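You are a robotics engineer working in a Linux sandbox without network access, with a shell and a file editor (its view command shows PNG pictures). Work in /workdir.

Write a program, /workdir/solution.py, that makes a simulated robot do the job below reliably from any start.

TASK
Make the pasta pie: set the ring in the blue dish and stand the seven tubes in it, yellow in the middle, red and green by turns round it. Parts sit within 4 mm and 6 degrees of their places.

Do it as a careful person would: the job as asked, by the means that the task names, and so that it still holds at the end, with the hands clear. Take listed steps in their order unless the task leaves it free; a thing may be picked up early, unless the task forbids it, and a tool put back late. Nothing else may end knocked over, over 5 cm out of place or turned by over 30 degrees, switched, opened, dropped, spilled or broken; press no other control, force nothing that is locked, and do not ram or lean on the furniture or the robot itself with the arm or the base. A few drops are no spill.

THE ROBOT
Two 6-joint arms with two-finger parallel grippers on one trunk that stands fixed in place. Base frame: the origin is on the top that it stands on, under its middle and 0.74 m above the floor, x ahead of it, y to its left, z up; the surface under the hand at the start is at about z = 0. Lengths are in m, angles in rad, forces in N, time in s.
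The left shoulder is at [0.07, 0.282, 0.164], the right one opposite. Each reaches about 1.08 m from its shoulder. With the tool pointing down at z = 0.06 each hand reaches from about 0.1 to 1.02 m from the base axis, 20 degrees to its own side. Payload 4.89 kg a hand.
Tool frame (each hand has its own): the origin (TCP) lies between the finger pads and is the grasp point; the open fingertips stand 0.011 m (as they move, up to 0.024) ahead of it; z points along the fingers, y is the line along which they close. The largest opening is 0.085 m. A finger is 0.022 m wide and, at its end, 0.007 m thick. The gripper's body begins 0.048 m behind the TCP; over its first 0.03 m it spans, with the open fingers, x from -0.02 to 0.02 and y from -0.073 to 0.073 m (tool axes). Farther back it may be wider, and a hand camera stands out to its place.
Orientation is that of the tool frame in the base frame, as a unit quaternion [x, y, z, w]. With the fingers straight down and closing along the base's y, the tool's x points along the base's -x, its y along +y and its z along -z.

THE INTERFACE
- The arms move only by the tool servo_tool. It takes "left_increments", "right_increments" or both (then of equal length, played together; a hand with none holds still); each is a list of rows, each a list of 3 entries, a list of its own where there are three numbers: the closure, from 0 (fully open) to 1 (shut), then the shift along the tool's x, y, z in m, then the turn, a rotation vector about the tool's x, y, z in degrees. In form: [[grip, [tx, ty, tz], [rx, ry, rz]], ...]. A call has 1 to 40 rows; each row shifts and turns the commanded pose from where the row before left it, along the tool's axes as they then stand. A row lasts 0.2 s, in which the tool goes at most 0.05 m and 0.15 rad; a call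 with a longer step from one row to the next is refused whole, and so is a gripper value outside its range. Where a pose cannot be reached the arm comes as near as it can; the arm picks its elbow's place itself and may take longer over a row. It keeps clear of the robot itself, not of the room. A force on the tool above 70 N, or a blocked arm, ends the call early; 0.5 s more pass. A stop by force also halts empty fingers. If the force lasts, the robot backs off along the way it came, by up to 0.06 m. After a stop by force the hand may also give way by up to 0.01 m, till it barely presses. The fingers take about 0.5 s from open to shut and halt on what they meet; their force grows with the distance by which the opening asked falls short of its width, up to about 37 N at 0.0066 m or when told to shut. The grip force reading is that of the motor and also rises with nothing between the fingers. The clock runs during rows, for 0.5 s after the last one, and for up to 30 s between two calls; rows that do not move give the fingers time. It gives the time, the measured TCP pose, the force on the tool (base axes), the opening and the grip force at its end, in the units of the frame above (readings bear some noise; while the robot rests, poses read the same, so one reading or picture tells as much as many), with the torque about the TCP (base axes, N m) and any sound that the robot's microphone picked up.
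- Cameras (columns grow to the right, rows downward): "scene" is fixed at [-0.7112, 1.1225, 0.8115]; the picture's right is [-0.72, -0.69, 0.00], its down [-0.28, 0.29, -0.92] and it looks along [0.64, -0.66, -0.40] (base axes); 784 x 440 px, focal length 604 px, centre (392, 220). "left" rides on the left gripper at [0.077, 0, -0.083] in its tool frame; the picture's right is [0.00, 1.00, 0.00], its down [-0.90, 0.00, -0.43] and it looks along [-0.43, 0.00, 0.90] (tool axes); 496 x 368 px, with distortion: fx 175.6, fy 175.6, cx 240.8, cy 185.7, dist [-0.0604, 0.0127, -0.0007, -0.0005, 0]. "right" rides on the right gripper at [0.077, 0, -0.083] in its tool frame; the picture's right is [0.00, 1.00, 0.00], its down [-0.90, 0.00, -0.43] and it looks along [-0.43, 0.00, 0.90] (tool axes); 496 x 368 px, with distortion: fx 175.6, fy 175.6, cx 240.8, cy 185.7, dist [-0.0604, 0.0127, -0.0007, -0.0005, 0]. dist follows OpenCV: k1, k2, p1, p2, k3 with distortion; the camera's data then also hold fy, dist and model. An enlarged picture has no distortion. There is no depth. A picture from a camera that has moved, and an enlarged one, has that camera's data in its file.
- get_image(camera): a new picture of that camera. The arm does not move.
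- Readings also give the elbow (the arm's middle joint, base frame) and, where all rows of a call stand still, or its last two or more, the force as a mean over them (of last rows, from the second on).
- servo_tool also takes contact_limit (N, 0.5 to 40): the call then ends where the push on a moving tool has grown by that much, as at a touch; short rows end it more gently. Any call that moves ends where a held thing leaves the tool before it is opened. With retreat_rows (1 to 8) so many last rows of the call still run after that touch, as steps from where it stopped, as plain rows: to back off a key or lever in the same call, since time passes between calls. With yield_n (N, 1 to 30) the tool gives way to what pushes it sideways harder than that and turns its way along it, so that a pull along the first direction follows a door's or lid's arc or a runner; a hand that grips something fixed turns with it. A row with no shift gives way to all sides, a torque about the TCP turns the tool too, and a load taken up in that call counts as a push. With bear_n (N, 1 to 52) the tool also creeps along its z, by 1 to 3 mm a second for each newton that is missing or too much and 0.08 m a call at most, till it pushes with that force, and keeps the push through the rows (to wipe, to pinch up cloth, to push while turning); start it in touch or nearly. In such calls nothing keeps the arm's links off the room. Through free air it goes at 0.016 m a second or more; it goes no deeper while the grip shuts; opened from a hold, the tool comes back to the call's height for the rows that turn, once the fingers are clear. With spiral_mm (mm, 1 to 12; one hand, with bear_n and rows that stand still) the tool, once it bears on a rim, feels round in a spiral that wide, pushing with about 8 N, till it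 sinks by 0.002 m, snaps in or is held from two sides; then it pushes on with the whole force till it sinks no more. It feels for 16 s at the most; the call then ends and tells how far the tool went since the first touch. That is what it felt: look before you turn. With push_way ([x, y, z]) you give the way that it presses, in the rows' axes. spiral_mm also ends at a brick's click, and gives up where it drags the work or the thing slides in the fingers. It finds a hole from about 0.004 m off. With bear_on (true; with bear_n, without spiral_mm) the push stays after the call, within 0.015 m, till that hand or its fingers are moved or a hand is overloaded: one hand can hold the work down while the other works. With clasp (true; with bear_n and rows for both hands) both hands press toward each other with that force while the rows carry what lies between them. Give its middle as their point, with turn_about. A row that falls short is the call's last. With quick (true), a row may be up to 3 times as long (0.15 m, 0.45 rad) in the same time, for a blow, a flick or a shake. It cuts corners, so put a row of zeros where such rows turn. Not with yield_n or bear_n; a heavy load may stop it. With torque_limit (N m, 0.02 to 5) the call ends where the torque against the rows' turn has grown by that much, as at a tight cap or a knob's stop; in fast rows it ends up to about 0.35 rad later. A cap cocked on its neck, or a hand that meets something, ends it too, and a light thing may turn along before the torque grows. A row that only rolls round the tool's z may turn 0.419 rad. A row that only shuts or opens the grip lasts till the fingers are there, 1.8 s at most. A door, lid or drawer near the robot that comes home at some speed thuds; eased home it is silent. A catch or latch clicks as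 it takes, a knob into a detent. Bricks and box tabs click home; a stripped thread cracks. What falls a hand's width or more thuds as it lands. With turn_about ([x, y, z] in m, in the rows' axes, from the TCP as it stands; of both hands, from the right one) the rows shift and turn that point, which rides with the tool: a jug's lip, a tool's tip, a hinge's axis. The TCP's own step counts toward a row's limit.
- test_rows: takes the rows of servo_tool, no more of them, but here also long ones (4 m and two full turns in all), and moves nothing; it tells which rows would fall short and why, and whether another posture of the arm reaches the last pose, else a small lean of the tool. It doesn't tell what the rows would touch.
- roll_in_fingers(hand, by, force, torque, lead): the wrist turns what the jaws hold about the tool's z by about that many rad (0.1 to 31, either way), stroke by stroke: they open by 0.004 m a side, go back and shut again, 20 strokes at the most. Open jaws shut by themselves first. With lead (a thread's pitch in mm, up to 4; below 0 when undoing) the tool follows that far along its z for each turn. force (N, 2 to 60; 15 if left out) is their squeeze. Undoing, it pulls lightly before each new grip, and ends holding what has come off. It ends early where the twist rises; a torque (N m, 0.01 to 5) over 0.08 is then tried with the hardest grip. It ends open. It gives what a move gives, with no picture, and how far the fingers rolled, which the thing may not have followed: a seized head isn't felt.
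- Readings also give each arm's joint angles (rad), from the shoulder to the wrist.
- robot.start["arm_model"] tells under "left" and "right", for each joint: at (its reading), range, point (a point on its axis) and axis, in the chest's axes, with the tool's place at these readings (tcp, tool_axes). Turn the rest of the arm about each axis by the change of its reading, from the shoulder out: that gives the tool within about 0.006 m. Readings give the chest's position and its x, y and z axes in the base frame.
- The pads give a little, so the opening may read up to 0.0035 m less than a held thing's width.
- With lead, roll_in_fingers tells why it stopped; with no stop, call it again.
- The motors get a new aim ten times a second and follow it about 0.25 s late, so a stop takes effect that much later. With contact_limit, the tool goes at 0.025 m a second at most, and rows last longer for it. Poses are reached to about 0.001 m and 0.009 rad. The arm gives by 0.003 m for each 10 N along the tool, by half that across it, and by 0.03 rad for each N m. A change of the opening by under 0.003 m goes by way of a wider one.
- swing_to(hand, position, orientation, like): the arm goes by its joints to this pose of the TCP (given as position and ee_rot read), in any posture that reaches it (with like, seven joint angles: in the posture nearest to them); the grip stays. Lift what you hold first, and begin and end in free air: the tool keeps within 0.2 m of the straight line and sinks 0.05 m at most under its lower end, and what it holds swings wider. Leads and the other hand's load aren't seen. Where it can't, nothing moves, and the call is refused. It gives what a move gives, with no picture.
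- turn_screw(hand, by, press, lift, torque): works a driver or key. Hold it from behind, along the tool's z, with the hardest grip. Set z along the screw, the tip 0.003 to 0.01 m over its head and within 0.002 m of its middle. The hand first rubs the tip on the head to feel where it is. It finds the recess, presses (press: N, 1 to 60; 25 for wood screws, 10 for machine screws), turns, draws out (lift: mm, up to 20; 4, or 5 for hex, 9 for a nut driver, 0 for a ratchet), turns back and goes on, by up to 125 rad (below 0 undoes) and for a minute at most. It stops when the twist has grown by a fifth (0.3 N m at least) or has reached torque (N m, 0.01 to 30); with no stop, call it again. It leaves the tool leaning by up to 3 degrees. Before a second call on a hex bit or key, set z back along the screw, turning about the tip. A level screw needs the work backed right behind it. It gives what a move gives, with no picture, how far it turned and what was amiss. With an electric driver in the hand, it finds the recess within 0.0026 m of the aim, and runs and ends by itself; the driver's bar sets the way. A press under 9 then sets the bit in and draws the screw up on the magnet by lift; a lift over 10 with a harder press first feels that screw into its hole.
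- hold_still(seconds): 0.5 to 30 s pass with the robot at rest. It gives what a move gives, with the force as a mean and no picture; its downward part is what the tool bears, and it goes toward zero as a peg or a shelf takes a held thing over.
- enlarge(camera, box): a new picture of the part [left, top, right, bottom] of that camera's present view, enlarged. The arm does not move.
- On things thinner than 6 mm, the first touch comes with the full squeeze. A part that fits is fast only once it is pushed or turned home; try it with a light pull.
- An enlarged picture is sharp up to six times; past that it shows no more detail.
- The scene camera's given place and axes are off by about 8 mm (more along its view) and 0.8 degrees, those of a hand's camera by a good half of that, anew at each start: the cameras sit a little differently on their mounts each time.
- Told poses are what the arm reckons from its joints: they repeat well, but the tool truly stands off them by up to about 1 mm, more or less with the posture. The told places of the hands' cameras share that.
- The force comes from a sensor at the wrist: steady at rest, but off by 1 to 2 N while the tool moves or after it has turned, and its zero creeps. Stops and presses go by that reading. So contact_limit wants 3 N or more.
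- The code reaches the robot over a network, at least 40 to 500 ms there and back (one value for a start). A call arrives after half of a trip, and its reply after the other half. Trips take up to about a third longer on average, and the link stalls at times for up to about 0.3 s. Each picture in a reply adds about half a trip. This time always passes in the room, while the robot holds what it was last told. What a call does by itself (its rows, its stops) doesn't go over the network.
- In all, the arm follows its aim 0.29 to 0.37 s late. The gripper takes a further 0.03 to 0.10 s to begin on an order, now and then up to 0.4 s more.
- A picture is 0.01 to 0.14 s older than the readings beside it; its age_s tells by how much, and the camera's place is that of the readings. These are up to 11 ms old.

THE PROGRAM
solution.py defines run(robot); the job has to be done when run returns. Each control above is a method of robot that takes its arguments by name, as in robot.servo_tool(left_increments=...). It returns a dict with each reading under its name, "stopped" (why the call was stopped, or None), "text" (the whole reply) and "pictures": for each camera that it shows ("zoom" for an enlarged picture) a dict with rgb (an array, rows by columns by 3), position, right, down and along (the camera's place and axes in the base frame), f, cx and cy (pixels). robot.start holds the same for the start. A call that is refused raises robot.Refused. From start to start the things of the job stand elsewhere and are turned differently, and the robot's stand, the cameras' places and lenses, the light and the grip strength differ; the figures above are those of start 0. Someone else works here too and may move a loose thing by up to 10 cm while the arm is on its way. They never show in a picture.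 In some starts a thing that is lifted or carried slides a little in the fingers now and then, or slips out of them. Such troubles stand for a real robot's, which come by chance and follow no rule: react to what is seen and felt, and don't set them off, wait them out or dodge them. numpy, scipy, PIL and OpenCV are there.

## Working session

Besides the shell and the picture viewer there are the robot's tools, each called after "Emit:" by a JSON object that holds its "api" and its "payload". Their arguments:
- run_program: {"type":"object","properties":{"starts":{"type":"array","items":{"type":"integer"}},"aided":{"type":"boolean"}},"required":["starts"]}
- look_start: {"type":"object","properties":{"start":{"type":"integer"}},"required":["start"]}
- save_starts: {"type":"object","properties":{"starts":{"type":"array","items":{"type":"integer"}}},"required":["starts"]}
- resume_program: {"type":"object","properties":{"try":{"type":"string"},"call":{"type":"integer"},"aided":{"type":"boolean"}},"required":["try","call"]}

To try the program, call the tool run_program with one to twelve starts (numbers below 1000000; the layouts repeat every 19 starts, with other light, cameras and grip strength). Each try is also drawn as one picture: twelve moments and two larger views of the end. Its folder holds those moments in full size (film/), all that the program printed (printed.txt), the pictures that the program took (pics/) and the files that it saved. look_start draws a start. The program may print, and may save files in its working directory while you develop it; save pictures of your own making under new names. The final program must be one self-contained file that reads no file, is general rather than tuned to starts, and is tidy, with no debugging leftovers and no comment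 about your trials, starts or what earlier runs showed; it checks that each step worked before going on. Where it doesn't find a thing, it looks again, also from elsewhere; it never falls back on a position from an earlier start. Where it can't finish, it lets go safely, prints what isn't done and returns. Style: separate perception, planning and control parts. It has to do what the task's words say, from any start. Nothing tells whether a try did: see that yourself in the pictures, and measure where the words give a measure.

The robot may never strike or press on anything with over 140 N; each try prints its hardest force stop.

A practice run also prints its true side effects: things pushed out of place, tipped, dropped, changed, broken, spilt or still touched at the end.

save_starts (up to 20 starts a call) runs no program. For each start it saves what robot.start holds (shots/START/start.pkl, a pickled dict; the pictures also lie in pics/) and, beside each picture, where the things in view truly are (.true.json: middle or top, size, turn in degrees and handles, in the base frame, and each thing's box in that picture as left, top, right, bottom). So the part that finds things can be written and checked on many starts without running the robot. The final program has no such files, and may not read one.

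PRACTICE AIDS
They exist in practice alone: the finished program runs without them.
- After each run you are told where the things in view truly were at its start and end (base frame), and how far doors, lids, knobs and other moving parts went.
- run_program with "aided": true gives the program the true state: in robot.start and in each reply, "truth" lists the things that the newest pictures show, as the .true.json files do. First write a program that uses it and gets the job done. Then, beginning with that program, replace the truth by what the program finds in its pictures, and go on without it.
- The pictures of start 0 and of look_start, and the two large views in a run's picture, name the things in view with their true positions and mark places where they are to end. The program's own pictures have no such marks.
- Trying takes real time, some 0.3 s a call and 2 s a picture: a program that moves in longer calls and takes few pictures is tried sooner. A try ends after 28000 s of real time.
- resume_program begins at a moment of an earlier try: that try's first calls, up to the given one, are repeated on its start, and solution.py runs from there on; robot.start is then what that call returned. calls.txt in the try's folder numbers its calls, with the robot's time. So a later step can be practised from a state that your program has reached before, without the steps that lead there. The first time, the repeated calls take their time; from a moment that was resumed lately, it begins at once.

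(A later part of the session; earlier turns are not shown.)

```bash
cd /workdir; tail -5 solution.py; wc -l solution.py
```

```text
        print("The pasta pie is made." if done else "Not done: " + "; ".join(undone(self.scene) or ["the last check"]))


def run(robot):
    Cook(robot).make_pie()
1915 solution.py
```

```bash
cd /workdir; sed -n 1,520p solution.py
```

```text
"""Pasta pie: set the baking ring in the blue dish and stand seven tubes in it.

The program works in rounds. Each round it looks at the table and into the dish
with the hand cameras, does the next step that is still missing, and so checks
the step before it. The file has four parts: shapes, perception, planning and
control. Lengths are in metres and angles in radians; a pose is a 4 x 4 matrix
in the base frame.
"""
import copy
import itertools
from contextlib import suppress
from dataclasses import dataclass, field, replace

import cv2
import numpy as np
from scipy.ndimage import gaussian_filter1d, map_coordinates
from scipy.optimize import least_squares
from scipy.spatial.transform import Rotation

# =============================================================================
# Shapes
# =============================================================================

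DEG = np.pi / 180
UP = np.array([0.0, 0.0, 1.0])

TUBE_RADIUS, TUBE_LENGTH = 0.015, 0.048
FILLING_RADIUS, FILLING_DEPTH, LIP_DEPTH = 0.01263, 0.0015, 0.00085
RING_RADIUS, RING_WALL, RING_HEIGHT = 0.048, 0.003, 0.034  # radius to mid-wall
RIM_RADIUS = 0.0485  # of the bright band that the ring's top shows
CLASP_REACH, CLASP_HALF = 0.056, np.array([0.0056, 0.01, 0.01])
DISH_RADIUS, DISH_BORE, DISH_HEIGHT, DISH_FLOOR = 0.0599, 0.051, 0.0167, 0.008
TABLE_HALF = np.array([0.4, 0.6])
BOARD_COUNT, BOARD_HALF = 2, np.array([0.065, 0.07, 0.005])
LEAFLET_WIDTH, LEAFLET_LENGTH, LEAFLET_DEPTH, LEAFLET_LEAN = 0.42, 0.297, 0.195, 30 * DEG

# The pie as the leaflet draws it: the ring's clasp as seen from the robot, then
# each tube in the leaflet's order, with its bearing from the clasp (None: middle).
CLASP_BEARING = -110 * DEG
TUBE_PITCH = 0.031
RECIPE = (("green", 140), ("red", 80), ("red", 200), ("green", 260),
          ("yellow", None), ("green", 20), ("red", 320))
COLOURS = ("green", "red", "yellow")
TOLERANCE = 0.004
NUDGE_FROM, NUDGE_UP_TO = 0.002, 0.008  # a tube so far off its place is slid there

FULL_OPENING = 0.085


def unit(vectors):
    return vectors / np.maximum(np.linalg.norm(vectors, axis=-1, keepdims=True), 1e-12)


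def heading(angles):
    """Level unit vectors at these bearings."""
    angles = np.asarray(angles, float)
    return np.stack([np.cos(angles), np.sin(angles), np.zeros_like(angles)], -1)


def round_about(count):
    return np.arange(count) * 2 * np.pi / count


def lattice(*ranges):
    """Every combination of the given values, one to a row."""
    return np.stack(np.meshgrid(*ranges, indexing="ij"), -1).reshape(-1, len(ranges)).astype(float)


def level_gap(a, b):
    return np.linalg.norm(np.asarray(a)[..., :2] - np.asarray(b)[..., :2], axis=-1)


def turn(vector):
    return Rotation.from_rotvec(vector).as_matrix()


def turn_between(a, b):
    """Rotation vector that takes pose a to pose b, in the axes of a."""
    return Rotation.from_matrix(a[:3, :3].T @ b[:3, :3]).as_rotvec()


def tipped(axis):
    """The least rotation that takes the vertical to this axis."""
    return turn(unit(np.cross(UP, axis)) * np.arccos(np.clip(axis[2], -1, 1)))


def wrapped(angle):
    return (angle + np.pi) % (2 * np.pi) - np.pi


def make_pose(position, axes=None):
    pose = np.eye(4)
    pose[:3, 3] = position
    if axes is not None:
        pose[:3, :3] = axes
    return pose


def shifted(pose, shift):
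    return make_pose(pose[:3, 3] + shift, pose[:3, :3])


def place(pose, points):
    """Points given in the frame of a pose, in the base frame."""
    return points @ pose[:3, :3].T + pose[:3, 3]


def within(pose, points):
    """Points given in the base frame, in the frame of a pose."""
    return (points - pose[:3, 3]) @ pose[:3, :3]


def between(a, b, share):
    return make_pose(a[:3, 3] + share * (b[:3, 3] - a[:3, 3]), a[:3, :3] @ turn(share * turn_between(a, b)))


def steps(a, b, length, angle):
    """Poses along the straight way from a to b (without a), at most so far apart."""
    count = int(np.ceil(max(np.linalg.norm(b[:3, 3] - a[:3, 3]) / length,
                            np.linalg.norm(turn_between(a, b)) / angle, 1)))
    return [between(a, b, (k + 1) / count) for k in range(count)]


def pointing_down(yaw=0.0, pitch=0.0):
    """Tool axes with the fingers down; a positive pitch swings the view backward."""
    return turn(yaw * UP) @ np.diag([-1.0, 1.0, -1.0]) @ turn([0.0, pitch, 0.0])


def fingertip(opening):
    """How far the fingertips stand ahead of the TCP."""
    return float(np.interp(opening, [0.0, 0.017, 0.03, 0.043, 0.06, 0.085],
                           [0.024, 0.0242, 0.0236, 0.0224, 0.019, 0.011]))


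def hand_boxes(opening):
    """The gripper and its camera as boxes (x, y and z ranges) in the tool frame."""
    pad, tip = opening / 2, fingertip(opening)
    finger = [((-0.011, 0.011), (pad, pad + 0.007), (tip - 0.038, tip)),
              ((-0.007, 0.007), (pad + 0.007, pad + 0.0135), (tip - 0.04, tip - 0.007)),
              ((-0.014, 0.014), (pad, pad + 0.033), (-0.048, tip - 0.04))]
    mirrored = [(x, (-y[1], -y[0]), z) for x, y, z in finger]
    return finger + mirrored + [((-0.02, 0.02), (-0.073, 0.073), (-0.09, -0.048)),
                                ((-0.054, -0.03), (-0.02, 0.02), (-0.118, -0.078)),
                                ((0.06, 0.093), (-0.014, 0.014), (-0.115, -0.081))]


@dataclass(eq=False)
class Tube:
    colour: str
    centre: np.ndarray
    axis: np.ndarray = field(default_factory=UP.copy)

    @property
    def upright(self):
        return abs(self.axis[2]) > np.cos(5 * DEG)

    @property
    def top(self):
        return self.centre + self.axis * TUBE_LENGTH / 2

    @property
    def pose(self):
        across = unit(np.cross(self.axis, [1.0, 0.0, 0.0] if abs(self.axis[2]) > 0.7 else UP))
        return make_pose(self.centre, np.c_[across, np.cross(self.axis, across), self.axis])

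    def moved(self, pose):
        return Tube(self.colour, place(pose, self.centre), pose[:3, :3] @ self.axis)

    def surface(self, margin=0.0):
        rim = heading(round_about(12)) * (TUBE_RADIUS + margin)
        levels = np.linspace(-1, 1, 3) * (TUBE_LENGTH / 2 + margin)
        return place(self.pose, np.vstack([rim + UP * level for level in levels]))


@dataclass(eq=False)
class Ring:
    pose: np.ndarray  # of its foot, with x toward the clasp
    clasp_seen: bool = True

    @property
    def centre(self):
        return place(self.pose, UP * RING_HEIGHT / 2)

    @property
    def top(self):
        return place(self.pose, UP * RING_HEIGHT)

    @property
    def axis(self):
        return self.pose[:3, 2]

    @property
    def bearing(self):
        return np.arctan2(self.pose[1, 0], self.pose[0, 0])

    def moved(self, pose):
        return replace(self, pose=pose @ self.pose)

    def surface(self):
        rim = heading(round_about(36)) * (RING_RADIUS + RING_WALL / 2)
        return place(self.pose, np.vstack([rim, rim + UP * RING_HEIGHT]))


def ring_at(centre, axis=UP):
    return Ring(make_pose(centre - axis * RING_HEIGHT / 2, tipped(axis)), clasp_seen=False)


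@dataclass
class Scene:
    """What stands where. The dish and the leaflet are placed by their feet, the table by its middle."""
    table: np.ndarray = None
    leaflet: np.ndarray = None
    dish: np.ndarray = None
    ring: Ring = None
    boards: list = field(default_factory=list)
    loose: list = field(default_factory=list)  # tubes outside the dish
    in_dish: list = field(default_factory=list)


# =============================================================================
# Perception
# =============================================================================

def ramp(values, low, high):
    return np.clip((values - low) / (high - low), 0.0, 1.0)


def mean_seen(values, axis=-1, least=1):
    """Mean that leaves out what was not seen, and falls off where under `least` values were."""
    return np.nansum(values, axis) / np.maximum(np.sum(~np.isnan(values), axis), least)


def colour_layers(rgb):
    """Per-pixel features: memberships of the colours, and channels for finding edges."""
    image = cv2.GaussianBlur(rgb.astype(np.float32), (0, 0), 0.8)
    red, green, blue = np.moveaxis(image, -1, 0)
    hue, saturation, value = np.moveaxis(cv2.cvtColor(image / 255, cv2.COLOR_RGB2HSV), -1, 0)
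    hue = (hue + 60) % 360 - 60
    lit = ramp(value, 0.05, 0.1)
    glare = ramp(value, 0.75, 0.88) * ramp(value, 1.0, 0.98)  # it pales yellow; at full value the boards look alike
    yellowness = saturation + 0.011 * np.minimum(hue, 48 + 12 * glare) + 0.06 * glare

    def band(low, high):
        return ramp(hue, low - 2, low + 2) * ramp(hue, high + 2, high - 2) * lit

    return {"red": band(-4, 21) * ramp(saturation - 0.013 * np.maximum(hue, 5), 0.3, 0.39),
            "yellow": band(32, 59) * ramp(yellowness, 0.85, 0.92),
            "green": band(61, 140) * ramp(saturation, 0.18, 0.26),
            "blue": band(200, 250) * ramp(saturation, 0.25, 0.4),
            "pale": ramp(saturation, 0.28, 0.18) * ramp(value, 0.25, 0.4),
            "hue": hue, "saturation": saturation.copy(),
            "log red": np.log(red + 8), "log blue": np.log(blue + 8),
            "whiteness": blue - (red + green) / 4, "blue over red": blue - red}


class View:
    """A picture free of distortion. What it does not show reads as NaN."""

    def __init__(self, picture, mount):
        self.told_position = np.asarray(picture["position"], float)
        self.told_axes = np.array([picture["right"], picture["down"], picture["along"]], float)
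        self.focal = picture["f"]
        self.middle = np.array([picture["cx"], picture["cy"]]) - 0.5
        self.layers = colour_layers(picture["rgb"])
        self.set_mount(mount)

    def set_mount(self, mount):
        """Apply how the camera sits off its told place: a shift and a turn in its own axes."""
        self.position = self.told_position + mount[:3] @ self.told_axes
        self.axes = turn(mount[3:]).T @ self.told_axes

    def project(self, points):
        local = (points - self.position) @ self.axes.T
        return local[..., :2] / np.maximum(local[..., 2:], 1e-3) * self.focal + self.middle

    def on_plane(self, pixels, origin, normal=UP):
        """Where the rays of these pixels meet a plane."""
        rays = ((pixels - self.middle) / self.focal) @ self.axes[:2] + self.axes[2]
        return self.position + rays * ((origin - self.position) @ normal / (rays @ normal))[..., None]

    def pixel_size(self, point):
        return (point - self.position) @ self.axes[2] / self.focal

    def sample(self, layer, points):
        pixels = self.project(points)
        return map_coordinates(self.layers[layer], [pixels[..., 1], pixels[..., 0]], order=1, cval=np.nan)

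    def covered_by(self, solids):
        """The pixels within the convex hulls of these sets of points."""
        covered = np.zeros(self.layers["red"].shape, np.uint8)
        for points in solids:
            if np.max((points - self.position) @ self.axes[2]) > 0.02:
                cv2.fillConvexPoly(covered, cv2.convexHull(np.round(self.project(points)).astype(np.int32)), 1)
        return covered

    def with_layers(self, layers):
        view = copy.copy(self)
        view.layers = {**self.layers, **layers}
        return view

    def without(self, solids, layers=None):
        """A copy in which what these sets of points cover counts as not seen."""
        hidden = self.covered_by(solids)
        return self.with_layers({name: np.where(hidden, np.float32(np.nan), self.layers[name])
                                 for name in layers or self.layers})

    def blobs(self, layer, height, least_area):
        """(area, middle) of each patch of a colour, taken to lie at this height."""
        _, _, stats, middles = cv2.connectedComponentsWithStats((self.layers[layer] > 0.5).astype(np.uint8))
        points = self.on_plane(middles[1:], UP * height)
        sizes = self.pixel_size(points)
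        areas = stats[1:, cv2.CC_STAT_AREA] * sizes ** 2
        return [(area, point) for area, point, size in zip(areas, points, sizes) if area > least_area and size > 0]


def best_of(score, trials):
    values = np.concatenate([score(part) for part in np.array_split(trials, len(trials) // 2000 + 1)])
    return trials[np.argmax(values)], float(values.max())


def climb(score, start, spread, rounds=6):
    """Maximise a score over rows of parameters, by ever narrower clouds of trials."""
    clouds = np.random.default_rng(0).uniform(-1, 1, (rounds, 30 * np.count_nonzero(spread), len(start)))
    clouds[:, 0] = 0
    best, value = np.asarray(start, float), 0.0
    for k, cloud in enumerate(clouds):
        best, value = best_of(score, best + cloud * spread * 0.08 ** (k / (rounds - 1)))
    return best, value


def laid_out(trials, points):
    """Points of a thing on the table, for each row of (x, y, yaw)."""
    points = np.asarray(points)
    ahead, aside = heading(trials[:, 2])[:, None], heading(trials[:, 2] + np.pi / 2)[:, None]
    return (trials * [1, 1, 0])[:, None] + points[:, :1] * ahead + points[:, 1:2] * aside + points[:, 2:] * UP


# --- Circles: the rims of the dish and of the ring, and the tubes' fillings ---

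def circle_edge(view, layer, centre, axis, radius, reach, least_step, first=False):
    """Pixels near a circle where a layer falls most steeply on the way out; with `first`, to a new low."""
    size = view.pixel_size(centre)
    if size <= 0:
        return np.zeros((0, 2))
    spokes = heading(round_about(120)) @ tipped(axis).T
    reach = max(reach, 2.5 * size)
    radii = radius + np.arange(-reach, reach, size / 2)
    profile = view.sample(layer, centre + spokes[:, None] * radii[:, None])
    if first:
        profile = np.minimum.accumulate(profile, axis=1)
    fall = np.nan_to_num(-2 * gaussian_filter1d(profile, 1.5, axis=1, order=1, mode="nearest"))
    peak = np.clip(fall.argmax(1), 1, len(radii) - 2)
    before, at, after = (fall[np.arange(len(peak)), peak + k] for k in (-1, 0, 1))
    finer = np.clip(0.5 * (before - after) / np.minimum(before - 2 * at + after, -1e-9), -1, 1)
    good = (at > least_step) & (at >= np.maximum(before, after)) & ~np.isnan(profile).any(1)
    return view.project(centre + spokes * (radii[peak] + finer * size / 2)[:, None])[good]


def off_circle(view, pixels, centre, radius, normal=UP):
    return np.linalg.norm(view.on_plane(pixels, centre, normal) - centre, axis=-1) - radius


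def robust_fit(misfit, start, scale):
    return least_squares(lambda x: misfit(x) / scale, start, loss="cauchy", x_scale=1e-3, max_nfev=40).x


def fit_dish(views, guess, calibrate=False):
    """Fit the rim of the dish. Returns its foot, the camera's mount and the share of the rim that fits.

    With `calibrate`, the views come from one camera in several poses and its mount is fitted too.
    """
    def off_rim(x):
        for view in views if calibrate else ():
            view.set_mount(x[2:])
        return [off_circle(view, pixels, np.r_[x[:2], DISH_HEIGHT], DISH_RADIUS) for view, pixels in zip(views, edges)]

    start = np.r_[guess[:2], np.zeros(6 if calibrate else 0)]
    x = start
    for reach in (0.02, 0.008, 0.003, 0.0015) if calibrate else (0.011, 0.005, 0.003, 0.0015):
        edges = [circle_edge(view, "blue over red", np.r_[x[:2], DISH_HEIGHT], UP, DISH_RADIUS, reach, 2.5)
                 for view in views]
        x = robust_fit(lambda v: np.concatenate(off_rim(v) + [0.01 * (v - start)]), x, reach / 6)
    shares = [np.sum(np.abs(off) < 0.0005) / 120 for off in off_rim(x)]
    return np.r_[x[:2], 0.0], x[2:], min(shares)


def fit_filling(views, guess, shifts=np.eye(3), turns=np.zeros((0, 3))):
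    """Shift and turn a guess of a tube, along and about these axes, until its filling fits the views.

    Returns the tube and the share of the filling's edge that fits.
    """
    def unpack(x):
        return guess.top + x[:len(shifts)] @ shifts, turn(x[len(shifts):] @ turns) @ guess.axis

    def off_edge(x):
        """The filling lies below the pasta's lip, which hides its near side."""
        top, axis = unpack(x)
        return np.concatenate([np.maximum(*(off_circle(view, pixels, top - axis * depth, FILLING_RADIUS, axis)
                                            for depth in (LIP_DEPTH, FILLING_DEPTH)))
                               for view, pixels in zip(views, edges)])

    x = np.zeros(len(shifts) + len(turns))
    for reach in (0.005, 0.003, 0.002, 0.0015):
        edges = [circle_edge(view, "whiteness", *unpack(x), FILLING_RADIUS - reach / 3, reach, 1, first=True)
                 for view in views]
        hold = np.repeat([1e4 * reach ** 2, reach], [len(shifts), len(turns)])
        x = robust_fit(lambda v: np.r_[off_edge(v), hold * v], x, reach / 3)
    top, axis = unpack(x)
    share = np.sum(np.abs(off_edge(x)) < 0.0006) / (120 * len(views))
    return Tube(guess.colour, top - axis * TUBE_LENGTH / 2, axis), share


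def fit_held_tube(view, guess, tool):
    """A tube between the fingers, where it may have slid or, more rarely, swung; None if it is not seen."""
    slid, share = fit_filling([view], guess)
    swung, swung_share = fit_filling([view], slid, turns=tool[None, :3, 1])
    if swung_share > share + 0.03:
        slid, share = swung, swung_share
    return slid if share > 0.6 else None


def rim_colour(views, top):
    """The colour of the pasta round a filling, or None."""
    rim = top + heading(round_about(36)) * (TUBE_RADIUS + FILLING_RADIUS) / 2
    hue, saturation = (np.nanmedian([view.sample(layer, rim) for view in views]) for layer in ("hue", "saturation"))
    if saturation < 0.2 or not -10 < hue < 150:
        return None
    return "red" if hue < 33 else "yellow" if hue < 66 else "green"


def white_discs(view, near, reach, height):
    """Places at this height round which the view turns from white to coloured at a filling's radius."""
    offsets, spokes = np.arange(-reach, reach, 0.0015), heading(round_about(16))
    spots = lattice(near[0] + offsets, near[1] + offsets, [height])
    inner, outer = (view.sample("whiteness", spots[:, None] + spokes * radius) for radius in (0.0105, 0.014))
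    scores = np.nan_to_num(ramp((inner - outer) / (np.abs(inner) + 10), 0.1, 0.5)).mean(1)
    while scores.max() > 0.7:
        spot = spots[np.argmax(scores)]
        scores[level_gap(spots, spot) < 0.015] = 0
        yield spot


def find_standing(views, scene, near, reach):
    """The standing tubes that close views show near a point, placed exactly by their fillings."""
    tubes = []
    for view in views:
        for spot in white_discs(view, near, reach + 0.005, TUBE_LENGTH + 0.006):
            if any(level_gap(spot, tube.centre) < 0.018 for tube in tubes):
                continue
            tube, share = fit_filling([view], Tube("", spot - UP * TUBE_LENGTH / 2))
            tube.colour = rim_colour([view], tube.top) if share > 0.7 else None
            if tube.colour is None or level_gap(tube.top, near) > reach:
                continue
            floors = np.array([DISH_FLOOR] if in_the_dish(scene, tube.top) else [0.0, 2 * BOARD_HALF[2]])
            drop = min(tube.top[2] - TUBE_LENGTH - floors, key=abs)
            if abs(drop) < 0.004:
                tube.centre += view.on_plane(view.project(tube.top), tube.top - UP * drop) - tube.top
                tubes.append(fit_filling(views, tube, np.eye(3)[:2])[0])
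    return tubes


def ring_edge(view, top, axis, reach):
    """Pixels near a circle where a thin grey band, the ring's rim, runs along it."""
    spokes = heading(round_about(120)) @ tipped(axis).T
    radii = RIM_RADIUS + np.arange(-reach, reach, 0.00015)

    def shade(offset):
        points = top + spokes[:, None] * (radii + offset * RING_WALL)[:, None]
        red, blue = view.sample("log red", points), view.sample("log blue", points)
        return np.array([(blue + red) / 2, 3 * (blue - red)])

    inside, inner, outer, outside = map(shade, (-0.7, -0.3, 0.3, 0.7))
    sides = np.sqrt([np.hypot(*(inner - inside)), np.hypot(*(outer - outside))])
    coloured = np.abs(inner[1] - outer[1]) + np.maximum(np.abs(inner[1] + outer[1]) - 1.5, 0)
    band = np.nan_to_num((sides.min(0) + sides.mean(0)) / 2 - 0.4 * coloured)
    return view.project(top + spokes * radii[band.argmax(1)][:, None])[band.max(1) > 0.4]


def fit_rim(views, guess, reach, freedoms, frame=None):
    """Move a guess of the ring until its rim fits these close views. Returns it (or None) and the share that fits.

    `freedoms` tells which of the three shifts and three turns of a frame (that of its top, if none) are allowed.
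    """
    def unpack(x):
        motion = np.asarray(freedoms) * x
        return Ring(frame @ make_pose(motion[:3], turn(motion[3:] / RING_RADIUS)) @ np.linalg.inv(frame) @ guess.pose)

    def off_rim(x):
        ring = unpack(x)
        return np.concatenate([off_circle(view, pixels, ring.top, RIM_RADIUS, ring.axis)
                               for view, pixels in zip(views, edges)])

    frame = make_pose(guess.top) if frame is None else frame
    x = np.zeros(6)
    for span, hold in ((reach, 0.5), (reach / 2, 0.25), (0.003, 0.08), (0.002, 0.02), (0.0015, 0.02)):
        edges = [ring_edge(view, unpack(x).top, unpack(x).axis, span) for view in views]
        x = robust_fit(lambda v: np.r_[off_rim(v), np.repeat(hold * v[2:], 16)], x, span / 4)
    fitting = np.sum(np.abs(off_rim(x)) < 0.0007)
    return unpack(x) if fitting >= max(0.6 * len(off_rim(x)), 35 * len(views)) else None, fitting / (120 * len(views))


def blue_share(views, ring):
    """How much of this ring's wall, where it is seen from the side, shows the blue of the dish."""
    spokes = heading(round_about(60)) @ ring.pose[:3, :3].T
    wall, blue = ring.top - ring.axis * 0.009 + spokes * RING_RADIUS, []
    for view in views:
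        breadth = np.abs((unit(view.position - wall) * spokes).sum(1))
        blue.append(view.sample("blue", wall[breadth > 0.5 * breadth.max()]))
    return mean_seen(np.hstack(blue))


def fit_ring(views, scene, near, reach):
    """The ring whose centre is near this point, flat or aslant; None if it is not there."""
    fits = []
    for lean in (np.zeros(3), *heading(round_about(5)) * 0.3):
        fits.append(fit_rim(views, ring_at(near, unit(UP + lean)), reach, (1, 1, 1, 1, 1, 0)))
        if fits[-1][1] > 0.7:
            break
    ring, share = max(fits, key=lambda fit: fit[1])
    if ring is None or blue_share(views, ring) > 0.4 * share:
```

Emit:
{"api": "run_program", "payload": {"starts": [400,401,402,403,404,405,406,407,408,409,410,411]}}

```text
start 400: the program ran to its end; ended at 477 s after 318 calls; force stops 0; side effects: none; picture: runs/038_start400/film.png
truly, at the start (base frame, m): baking ring middle [0.351, 0.245, 0.017], turned 79.0 degrees; filled pasta tube middle [0.401, -0.389, 0.024], turned -48.0 degrees; filled pasta tube middle [0.317, 0.097, 0.034], turned 46.0 degrees; filled pasta tube middle [0.433, 0.02, 0.024], turned 158.0 degrees; filled pasta tube middle [0.345, -0.286, 0.034], turned 121.0 degrees; filled pasta tube middle [0.244, 0.067, 0.034], turned 171.0 degrees; filled pasta tube middle [0.498, -0.29, 0.024], turned 175.0 degrees; filled pasta tube middle [0.441, -0.333, 0.024], turned -2.0 degrees; leaflet middle [0.622, -0.023, 0.133], turned -83.0 degrees; floured board middle [0.307, 0.081, 0.005], turned -90.0 degrees; floured board middle [0.332, -0.255, 0.005], turned -97.0 degrees; iron pie dish middle [0.355, -0.089, 0.009], turned -90.0 degrees
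truly, at the end (base frame, m): baking ring middle [0.353, -0.095, 0.025], turned -109.0 degrees; filled pasta tube middle [0.355, -0.09, 0.032], turned -4.0 degrees; filled pasta tube middle [0.383, -0.105, 0.032], turned 6.0 degrees; filled pasta tube middle [0.382, -0.074, 0.032], turned 148.0 degrees; filled pasta tube middle [0.329, -0.105, 0.032], turned 153.0 degrees; filled pasta tube middle [0.327, -0.074, 0.032], turned 141.0 degrees; filled pasta tube middle [0.355, -0.058, 0.032], turned 165.0 degrees; filled pasta tube middle [0.355, -0.121, 0.032], turned 58.0 degrees; floured board middle [0.332, -0.255, 0.005], turned -97.0 degrees; iron pie dish middle [0.355, -0.089, 0.009], turned -90.0 degrees; leaflet middle [0.622, -0.023, 0.133], turned -83.0 degrees; floured board middle [0.307, 0.081, 0.005], turned -90.0 degrees
The pasta pie is made.

start 401: the program ran to its end; ended at 581 s after 364 calls; force stops 0; side effects: none; picture: runs/038_start401/film.png
truly, at the start (base frame, m): baking ring middle [0.418, 0.327, 0.017], turned -89.0 degrees; filled pasta tube middle [0.275, -0.258, 0.034], turned 72.0 degrees; filled pasta tube middle [0.234, 0.134, 0.024], turned 122.0 degrees; filled pasta tube middle [0.409, -0.013, 0.015], turned -5.0 degrees; filled pasta tube middle [0.21, -0.12, 0.024], turned -93.0 degrees; filled pasta tube middle [0.224, -0.053, 0.024], turned 124.0 degrees; filled pasta tube middle [0.438, -0.214, 0.024], turned 58.0 degrees; filled pasta tube middle [0.211, -0.318, 0.034], turned -80.0 degrees; leaflet middle [0.619, 0.007, 0.133], turned -79.0 degrees; floured board middle [0.381, 0.111, 0.005], turned -101.0 degrees; iron pie dish middle [0.355, -0.089, 0.009], turned -90.0 degrees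; floured board middle [0.24, -0.281, 0.005], turned -80.0 degrees
truly, at the end (base frame, m): baking ring middle [0.353, -0.094, 0.025], turned -110.0 degrees; filled pasta tube middle [0.354, -0.089, 0.032], turned 81.0 degrees; filled pasta tube middle [0.353, -0.058, 0.032], turned 52.0 degrees; filled pasta tube middle [0.355, -0.12, 0.032], turned 112.0 degrees; filled pasta tube middle [0.382, -0.104, 0.032], turned -104.0 degrees; filled pasta tube middle [0.38, -0.073, 0.032], turned 144.0 degrees; filled pasta tube middle [0.329, -0.105, 0.032], turned 71.0 degrees; filled pasta tube middle [0.328, -0.074, 0.032], turned 4.0 degrees; floured board middle [0.381, 0.111, 0.005], turned -101.0 degrees; floured board middle [0.24, -0.281, 0.005], turned -80.0 degrees; iron pie dish middle [0.355, -0.089, 0.009], turned -90.0 degrees; leaflet middle [0.619, 0.007, 0.133], turned -79.0 degrees
The pasta pie is made.

start 402: the program ran to its end; ended at 583 s after 422 calls; force stops 0; side effects: none; picture: runs/038_start402/film.png
truly, at the start (base frame, m): baking ring middle [0.304, 0.29, 0.017], turned -44.0 degrees; filled pasta tube middle [0.26, -0.341, 0.024], turned 78.0 degrees; filled pasta tube middle [0.263, 0.161, 0.034], turned 81.0 degrees; filled pasta tube middle [0.351, -0.028, 0.024], turned 108.0 degrees; filled pasta tube middle [0.2, -0.225, 0.034], turned -98.0 degrees; filled pasta tube middle [0.137, -0.098, 0.024], turned 95.0 degrees; filled pasta tube middle [0.264, -0.215, 0.024], turned -50.0 degrees; filled pasta tube middle [0.179, -0.331, 0.034], turned 159.0 degrees; leaflet middle [0.522, -0.084, 0.133], turned -83.0 degrees; floured board middle [0.275, 0.108, 0.005], turned -98.0 degrees;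 iron pie dish middle [0.255, -0.089, 0.009], turned -90.0 degrees
truly, at the end (base frame, m): baking ring middle [0.253, -0.095, 0.025], turned -108.0 degrees; filled pasta tube middle [0.255, -0.09, 0.032], turned 101.0 degrees; filled pasta tube middle [0.228, -0.104, 0.032], turned 60.0 degrees; filled pasta tube middle [0.28, -0.074, 0.032], turned 103.0 degrees; filled pasta tube middle [0.254, -0.057, 0.032], turned -88.0 degrees; filled pasta tube middle [0.229, -0.074, 0.032], turned 25.0 degrees; filled pasta tube middle [0.282, -0.104, 0.032], turned -76.0 degrees; filled pasta tube middle [0.254, -0.12, 0.032], turned -128.0 degrees; leaflet middle [0.522, -0.084, 0.133], turned -83.0 degrees; floured board middle [0.275, 0.108, 0.005], turned -98.0 degrees
The pasta pie is made.

start 403: the program ran to its end; ended at 792 s after 488 calls; force stops 0; side effects: none; picture: runs/038_start403/film.png
truly, at the start (base frame, m): baking ring middle [0.216, 0.276, 0.017], turned -121.0 degrees; filled pasta tube middle [0.515, -0.303, 0.024], turned 150.0 degrees; filled pasta tube middle [0.152, -0.008, 0.024], turned -80.0 degrees; filled pasta tube middle [0.405, -0.015, 0.015], turned -171.0 degrees; filled pasta tube middle [0.325, -0.171, 0.015], turned 15.0 degrees; filled pasta tube middle [0.219, -0.086, 0.024], turned 111.0 degrees; filled pasta tube middle [0.456, -0.166, 0.024], turned 121.0 degrees; filled pasta tube middle [0.244, -0.224, 0.024], turned 113.0 degrees; leaflet middle [0.605, -0.046, 0.133], turned -95.0 degrees; floured board middle [0.355, -0.264, 0.005], turned -90.0 degrees; floured board middle [0.38, 0.094, 0.005], turned -82.0 degrees; iron pie dish middle [0.355, -0.089, 0.009], turned -90.0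 degrees
truly, at the end (base frame, m): baking ring middle [0.353, -0.093, 0.025], turned -110.0 degrees; filled pasta tube middle [0.355, -0.087, 0.032], turned 104.0 degrees; filled pasta tube middle [0.383, -0.104, 0.032], turned -105.0 degrees; filled pasta tube middle [0.355, -0.12, 0.032], turned 138.0 degrees; filled pasta tube middle [0.328, -0.104, 0.032], turned -27.0 degrees; filled pasta tube middle [0.382, -0.072, 0.032], turned 131.0 degrees; filled pasta tube middle [0.355, -0.058, 0.032], turned 125.0 degrees; filled pasta tube middle [0.328, -0.073, 0.032], turned 179.0 degrees; floured board middle [0.355, -0.265, 0.005], turned -90.0 degrees; leaflet middle [0.605, -0.046, 0.133], turned -95.0 degrees; floured board middle [0.38, 0.094, 0.005], turned -82.0 degrees; iron pie dish middle [0.355, -0.089, 0.009], turned -90.0 degrees
Looking again: the fingers do not hold what they should
Looking again: the fingers do not hold what they should
Looking again: the fingers do not hold what they should
The pasta pie is made.

start 404: the program ran to its end; ended at 587 s after 360 calls; force stops 0; side effects: none; picture: runs/038_start404/film.png
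truly, at the start (base frame, m): baking ring middle [0.178, 0.287, 0.017], turned 61.0 degrees; filled pasta tube middle [0.368, -0.322, 0.034], turned 30.0 degrees; filled pasta tube middle [0.249, 0.096, 0.024], turned -62.0 degrees; filled pasta tube middle [0.387, 0.153, 0.034], turned 138.0 degrees; filled pasta tube middle [0.219, -0.034, 0.024], turned -176.0 degrees; filled pasta tube middle [0.391, 0.053, 0.034], turned -162.0 degrees; filled pasta tube middle [0.356, -0.193, 0.015], turned 177.0 degrees; filled pasta tube middle [0.223, -0.202, 0.024], turned -170.0 degrees; leaflet middle [0.621, -0.161, 0.133], turned -92.0 degrees; iron pie dish middle [0.355, -0.089, 0.009], turned -90.0 degrees; floured board middle [0.372, 0.104, 0.005], turned -77.0 degrees; floured board middle [0.328, -0.279, 0.005], turned -99.0 degrees
truly, at the end (base frame, m): baking ring middle [0.353, -0.094, 0.025], turned -110.0 degrees; filled pasta tube middle [0.356, -0.088, 0.032], turned 63.0 degrees; filled pasta tube middle [0.382, -0.103, 0.032], turned -54.0 degrees; filled pasta tube middle [0.328, -0.073, 0.032], turned 123.0 degrees; filled pasta tube middle [0.354, -0.058, 0.032], turned 129.0 degrees; filled pasta tube middle [0.381, -0.073, 0.032], turned -178.0 degrees; filled pasta tube middle [0.327, -0.104, 0.032], turned -122.0 degrees; filled pasta tube middle [0.354, -0.118, 0.032], turned 131.0 degrees; leaflet middle [0.621, -0.161, 0.133], turned -92.0 degrees; floured board middle [0.328, -0.28, 0.005], turned -99.0 degrees; floured board middle [0.372, 0.104, 0.005], turned -77.0 degrees; iron pie dish middle [0.355, -0.089, 0.009], turned -90.0 degrees
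The pasta pie is made.

start 405: the program ran to its end; ended at 551 s after 355 calls; force stops 0; side effects: none; picture: runs/038_start405/film.png
truly, at the start (base frame, m): baking ring middle [0.348, 0.313, 0.017], turned 24.0 degrees; filled pasta tube middle [0.424, -0.395, 0.024], turned 157.0 degrees; filled pasta tube middle [0.171, -0.012, 0.024], turned 52.0 degrees; filled pasta tube middle [0.379, 0.054, 0.034], turned -167.0 degrees; filled pasta tube middle [0.244, -0.217, 0.015], turned -91.0 degrees; filled pasta tube middle [0.25, -0.11, 0.024], turned 116.0 degrees; filled pasta tube middle [0.421, -0.184, 0.034], turned -168.0 degrees; filled pasta tube middle [0.184, -0.248, 0.024], turned 98.0 degrees; leaflet middle [0.605, -0.037, 0.133], turned -83.0 degrees; floured board middle [0.377, 0.099, 0.005], turned -110.0 degrees; floured board middle [0.367, -0.241, 0.005], turned -83.0 degrees; iron pie dish middle [0.355, -0.089, 0.009], turned -90.0 degrees
truly, at the end (base frame, m): baking ring middle [0.354, -0.094, 0.025], turned -110.0 degrees; filled pasta tube middle [0.356, -0.088, 0.032], turned -161.0 degrees; filled pasta tube middle [0.382, -0.104, 0.032], turned 43.0 degrees; filled pasta tube middle [0.328, -0.072, 0.032], turned -127.0 degrees; filled pasta tube middle [0.329, -0.103, 0.032], turned 42.0 degrees; filled pasta tube middle [0.382, -0.073, 0.032], turned 136.0 degrees; filled pasta tube middle [0.356, -0.058, 0.032], turned -163.0 degrees; filled pasta tube middle [0.354, -0.118, 0.032], turned 113.0 degrees; floured board middle [0.367, -0.241, 0.005], turned -83.0 degrees; floured board middle [0.377, 0.099, 0.005], turned -110.0 degrees; leaflet middle [0.605, -0.037, 0.133], turned -83.0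 degrees; iron pie dish middle [0.355, -0.089, 0.009], turned -90.0 degrees
The pasta pie is made.

start 406: the program ran to its end; ended at 745 s after 392 calls; force stops 0; side effects: none; picture: runs/038_start406/film.png
truly, at the start (base frame, m): baking ring middle [0.205, 0.283, 0.017], turned 119.0 degrees; filled pasta tube middle [0.312, -0.298, 0.034], turned 59.0 degrees; filled pasta tube middle [0.147, -0.007, 0.024], turned -6.0 degrees; filled pasta tube middle [0.364, 0.038, 0.034], turned 80.0 degrees; filled pasta tube middle [0.19, -0.066, 0.024], turned -166.0 degrees; filled pasta tube middle [0.291, -0.229, 0.034], turned -87.0 degrees; filled pasta tube middle [0.432, -0.426, 0.024], turned -78.0 degrees; leaflet middle [0.586, -0.051, 0.133], turned -79.0 degrees; floured board middle [0.362, 0.083, 0.005], turned -86.0 degrees; iron pie dish middle [0.355, -0.089, 0.009], turned -90.0 degrees
truly, at the end (base frame, m): baking ring middle [0.353, -0.093, 0.025], turned -109.0 degrees; filled pasta tube middle [0.354, -0.087, 0.032], turned 74.0 degrees; filled pasta tube middle [0.382, -0.103, 0.032], turned 34.0 degrees; filled pasta tube middle [0.381, -0.073, 0.032], turned 65.0 degrees; filled pasta tube middle [0.328, -0.103, 0.032], turned 131.0 degrees; filled pasta tube middle [0.327, -0.073, 0.032], turned -140.0 degrees; filled pasta tube middle [0.355, -0.057, 0.032], turned -111.0 degrees; filled pasta tube middle [0.353, -0.119, 0.032], turned -3.0 degrees; leaflet middle [0.586, -0.051, 0.133], turned -79.0 degrees; floured board middle [0.256, -0.258, 0.005], turned -69.0 degrees; iron pie dish middle [0.355, -0.089, 0.009], turned -90.0 degrees; floured board middle [0.362, 0.083, 0.005], turned -86.0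 degrees
Looking again: the fingers do not hold what they should
The pasta pie is made.

start 407: the program ran to its end; ended at 725 s after 387 calls; force stops 0; side effects: none; picture: runs/038_start407/film.png
truly, at the start (base frame, m): baking ring middle [0.408, 0.368, 0.017], turned 123.0 degrees; filled pasta tube middle [0.491, -0.366, 0.015], turned 84.0 degrees; filled pasta tube middle [0.245, 0.187, 0.015], turned 174.0 degrees; filled pasta tube middle [0.338, 0.079, 0.034], turned 59.0 degrees; filled pasta tube middle [0.378, -0.311, 0.034], turned 40.0 degrees; filled pasta tube middle [0.228, 0.101, 0.034], turned 148.0 degrees; filled pasta tube middle [0.457, -0.285, 0.024], turned -103.0 degrees; filled pasta tube middle [0.281, -0.188, 0.024], turned -61.0 degrees; leaflet middle [0.628, -0.131, 0.133], turned -86.0 degrees; floured board middle [0.371, -0.309, 0.005], turned -90.0 degrees; iron pie dish middle [0.355, -0.089, 0.009], turned -90.0 degrees; floured board middle [0.279, 0.086, 0.005], turned -91.0 degrees
truly, at the end (base frame, m): baking ring middle [0.354, -0.094, 0.025], turned -109.0 degrees; filled pasta tube middle [0.355, -0.089, 0.032], turned -99.0 degrees; filled pasta tube middle [0.328, -0.104, 0.032], turned -83.0 degrees; filled pasta tube middle [0.381, -0.072, 0.032], turned 49.0 degrees; filled pasta tube middle [0.354, -0.058, 0.032], turned 29.0 degrees; filled pasta tube middle [0.329, -0.074, 0.032], turned 119.0 degrees; filled pasta tube middle [0.383, -0.104, 0.032], turned -33.0 degrees; filled pasta tube middle [0.355, -0.119, 0.032], turned -17.0 degrees; floured board middle [0.371, -0.309, 0.005], turned -90.0 degrees; leaflet middle [0.628, -0.131, 0.133], turned -86.0 degrees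; iron pie dish middle [0.355, -0.089, 0.009], turned -90.0 degrees; floured board middle [0.279, 0.086, 0.005], turned -91.0 degrees
Looking again: there is no clear way for the arm
The pasta pie is made.

start 408: the program ran to its end; ended at 587 s after 336 calls; force stops 0; side effects: none; picture: runs/038_start408/film.png
truly, at the start (base frame, m): baking ring middle [0.191, 0.171, 0.017], turned 5.0 degrees; filled pasta tube middle [0.317, -0.377, 0.024], turned -167.0 degrees; filled pasta tube middle [0.368, 0.228, 0.015], turned -10.0 degrees; filled pasta tube middle [0.444, 0.126, 0.034], turned -153.0 degrees; filled pasta tube middle [0.298, -0.16, 0.034], turned 101.0 degrees; filled pasta tube middle [0.37, 0.123, 0.034], turned 91.0 degrees; filled pasta tube middle [0.318, -0.215, 0.034], turned -178.0 degrees; filled pasta tube middle [0.318, -0.313, 0.024], turned 24.0 degrees; leaflet middle [0.612, -0.036, 0.133], turned -93.0 degrees; floured board middle [0.377, 0.116, 0.005], turned -94.0 degrees; floured board middle [0.296, -0.203, 0.005], turned -86.0 degrees; iron pie dish middle [0.355, -0.039, 0.009], turned -90.0 degrees
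truly, at the end (base frame, m): baking ring middle [0.353, -0.044, 0.025], turned -110.0 degrees; filled pasta tube middle [0.354, -0.038, 0.032], turned -97.0 degrees; filled pasta tube middle [0.328, -0.055, 0.032], turned -35.0 degrees; filled pasta tube middle [0.328, -0.023, 0.032], turned -159.0 degrees; filled pasta tube middle [0.382, -0.055, 0.032], turned 111.0 degrees; filled pasta tube middle [0.382, -0.024, 0.032], turned 86.0 degrees; filled pasta tube middle [0.356, -0.008, 0.032], turned 157.0 degrees; filled pasta tube middle [0.355, -0.07, 0.032], turned 55.0 degrees; floured board middle [0.296, -0.203, 0.005], turned -86.0 degrees; floured board middle [0.377, 0.116, 0.005], turned -94.0 degrees; leaflet middle [0.612, -0.036, 0.133], turned -93.0 degrees; iron pie dish middle [0.355, -0.039, 0.009], turned -90.0 degrees
The pasta pie is made.

start 409: the program ran to its end; ended at 691 s after 368 calls; force stops 0; side effects: none; picture: runs/038_start409/film.png
truly, at the start (base frame, m): baking ring middle [0.344, 0.398, 0.017], turned 100.0 degrees; filled pasta tube middle [0.453, -0.183, 0.024], turned 110.0 degrees; filled pasta tube middle [0.337, 0.236, 0.034], turned -4.0 degrees; filled pasta tube middle [0.469, 0.1, 0.015], turned 13.0 degrees; filled pasta tube middle [0.336, -0.135, 0.034], turned 136.0 degrees; filled pasta tube middle [0.19, 0.05, 0.024], turned 48.0 degrees; filled pasta tube middle [0.44, -0.124, 0.015], turned 90.0 degrees; filled pasta tube middle [0.235, -0.298, 0.024], turned 94.0 degrees; leaflet middle [0.636, 0.039, 0.133], turned -90.0 degrees; iron pie dish middle [0.355, 0.011, 0.009], turned -90.0 degrees; floured board middle [0.334, -0.157, 0.005], turned -89.0 degrees; floured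 board middle [0.388, 0.184, 0.005], turned -78.0 degrees
truly, at the end (base frame, m): baking ring middle [0.353, 0.005, 0.025], turned -109.0 degrees; filled pasta tube middle [0.354, 0.013, 0.032], turned 111.0 degrees; filled pasta tube middle [0.354, 0.043, 0.032], turned -29.0 degrees; filled pasta tube middle [0.356, -0.02, 0.032], turned -106.0 degrees; filled pasta tube middle [0.382, -0.003, 0.032], turned 111.0 degrees; filled pasta tube middle [0.381, 0.027, 0.032], turned 58.0 degrees; filled pasta tube middle [0.328, -0.005, 0.032], turned 32.0 degrees; filled pasta tube middle [0.327, 0.027, 0.032], turned 165.0 degrees; floured board middle [0.388, 0.184, 0.005], turned -78.0 degrees; floured board middle [0.334, -0.157, 0.005], turned -89.0 degrees; leaflet middle [0.636, 0.039, 0.133], turned -90.0 degrees
The pasta pie is made.

start 410: the program ran to its end; ended at 569 s after 419 calls; force stops 0; side effects: none; picture: runs/038_start410/film.png
truly, at the start (base frame, m): baking ring middle [0.243, 0.279, 0.017], turned 137.0 degrees; filled pasta tube middle [0.407, -0.255, 0.024], turned -144.0 degrees; filled pasta tube middle [0.126, 0.121, 0.024], turned 121.0 degrees; filled pasta tube middle [0.409, 0.076, 0.024], turned -28.0 degrees; filled pasta tube middle [0.152, -0.162, 0.024], turned 19.0 degrees; filled pasta tube middle [0.19, -0.039, 0.024], turned -60.0 degrees; filled pasta tube middle [0.327, -0.248, 0.034], turned -77.0 degrees; filled pasta tube middle [0.283, -0.389, 0.024], turned -2.0 degrees; leaflet middle [0.583, -0.033, 0.133], turned -96.0 degrees; floured board middle [0.306, -0.291, 0.005], turned -87.0 degrees; floured board middle [0.305, 0.086, 0.005], turned -90.0 degrees
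truly, at the end (base frame, m): baking ring middle [0.304, -0.093, 0.025], turned -111.0 degrees; filled pasta tube middle [0.305, -0.088, 0.032], turned -117.0 degrees; filled pasta tube middle [0.333, -0.104, 0.032], turned 117.0 degrees; filled pasta tube middle [0.333, -0.073, 0.032], turned -43.0 degrees; filled pasta tube middle [0.305, -0.057, 0.032], turned 58.0 degrees; filled pasta tube middle [0.277, -0.073, 0.032], turned 10.0 degrees; filled pasta tube middle [0.277, -0.104, 0.032], turned -53.0 degrees; filled pasta tube middle [0.305, -0.119, 0.032], turned 58.0 degrees; floured board middle [0.306, -0.291, 0.005], turned -87.0 degrees; leaflet middle [0.583, -0.033, 0.133], turned -96.0 degrees; iron pie dish middle [0.305, -0.089, 0.009], turned -90.0 degrees; floured board middle [0.305, 0.086, 0.005], turned -90.0 degrees
The pasta pie is made.

start 411: the program ran to its end; ended at 654 s after 389 calls; force stops 0; side effects: none; picture: runs/038_start411/film.png
truly, at the start (base frame, m): baking ring middle [0.214, 0.329, 0.017], turned -177.0 degrees; filled pasta tube middle [0.303, -0.373, 0.024], turned -171.0 degrees; filled pasta tube middle [0.155, 0.18, 0.034], turned -103.0 degrees; filled pasta tube middle [0.312, 0.081, 0.024], turned -171.0 degrees; filled pasta tube middle [0.08, -0.123, 0.015], turned -109.0 degrees; filled pasta tube middle [0.156, 0.12, 0.034], turned 70.0 degrees; filled pasta tube middle [0.277, -0.14, 0.024], turned -122.0 degrees; filled pasta tube middle [0.137, -0.27, 0.034], turned 161.0 degrees; leaflet middle [0.518, 0.025, 0.133], turned -86.0 degrees; iron pie dish middle [0.255, -0.039, 0.009], turned -90.0 degrees
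truly, at the end (base frame, m): baking ring middle [0.254, -0.044, 0.025], turned -111.0 degrees; filled pasta tube middle [0.256, -0.039, 0.032], turned -115.0 degrees; filled pasta tube middle [0.282, -0.055, 0.032], turned -137.0 degrees; filled pasta tube middle [0.282, -0.024, 0.032], turned -176.0 degrees; filled pasta tube middle [0.229, -0.053, 0.032], turned -117.0 degrees; filled pasta tube middle [0.229, -0.024, 0.032], turned 60.0 degrees; filled pasta tube middle [0.256, -0.008, 0.032], turned -112.0 degrees; filled pasta tube middle [0.254, -0.07, 0.032], turned 68.0 degrees; leaflet middle [0.518, 0.025, 0.133], turned -86.0 degrees
The pasta pie is made.
```

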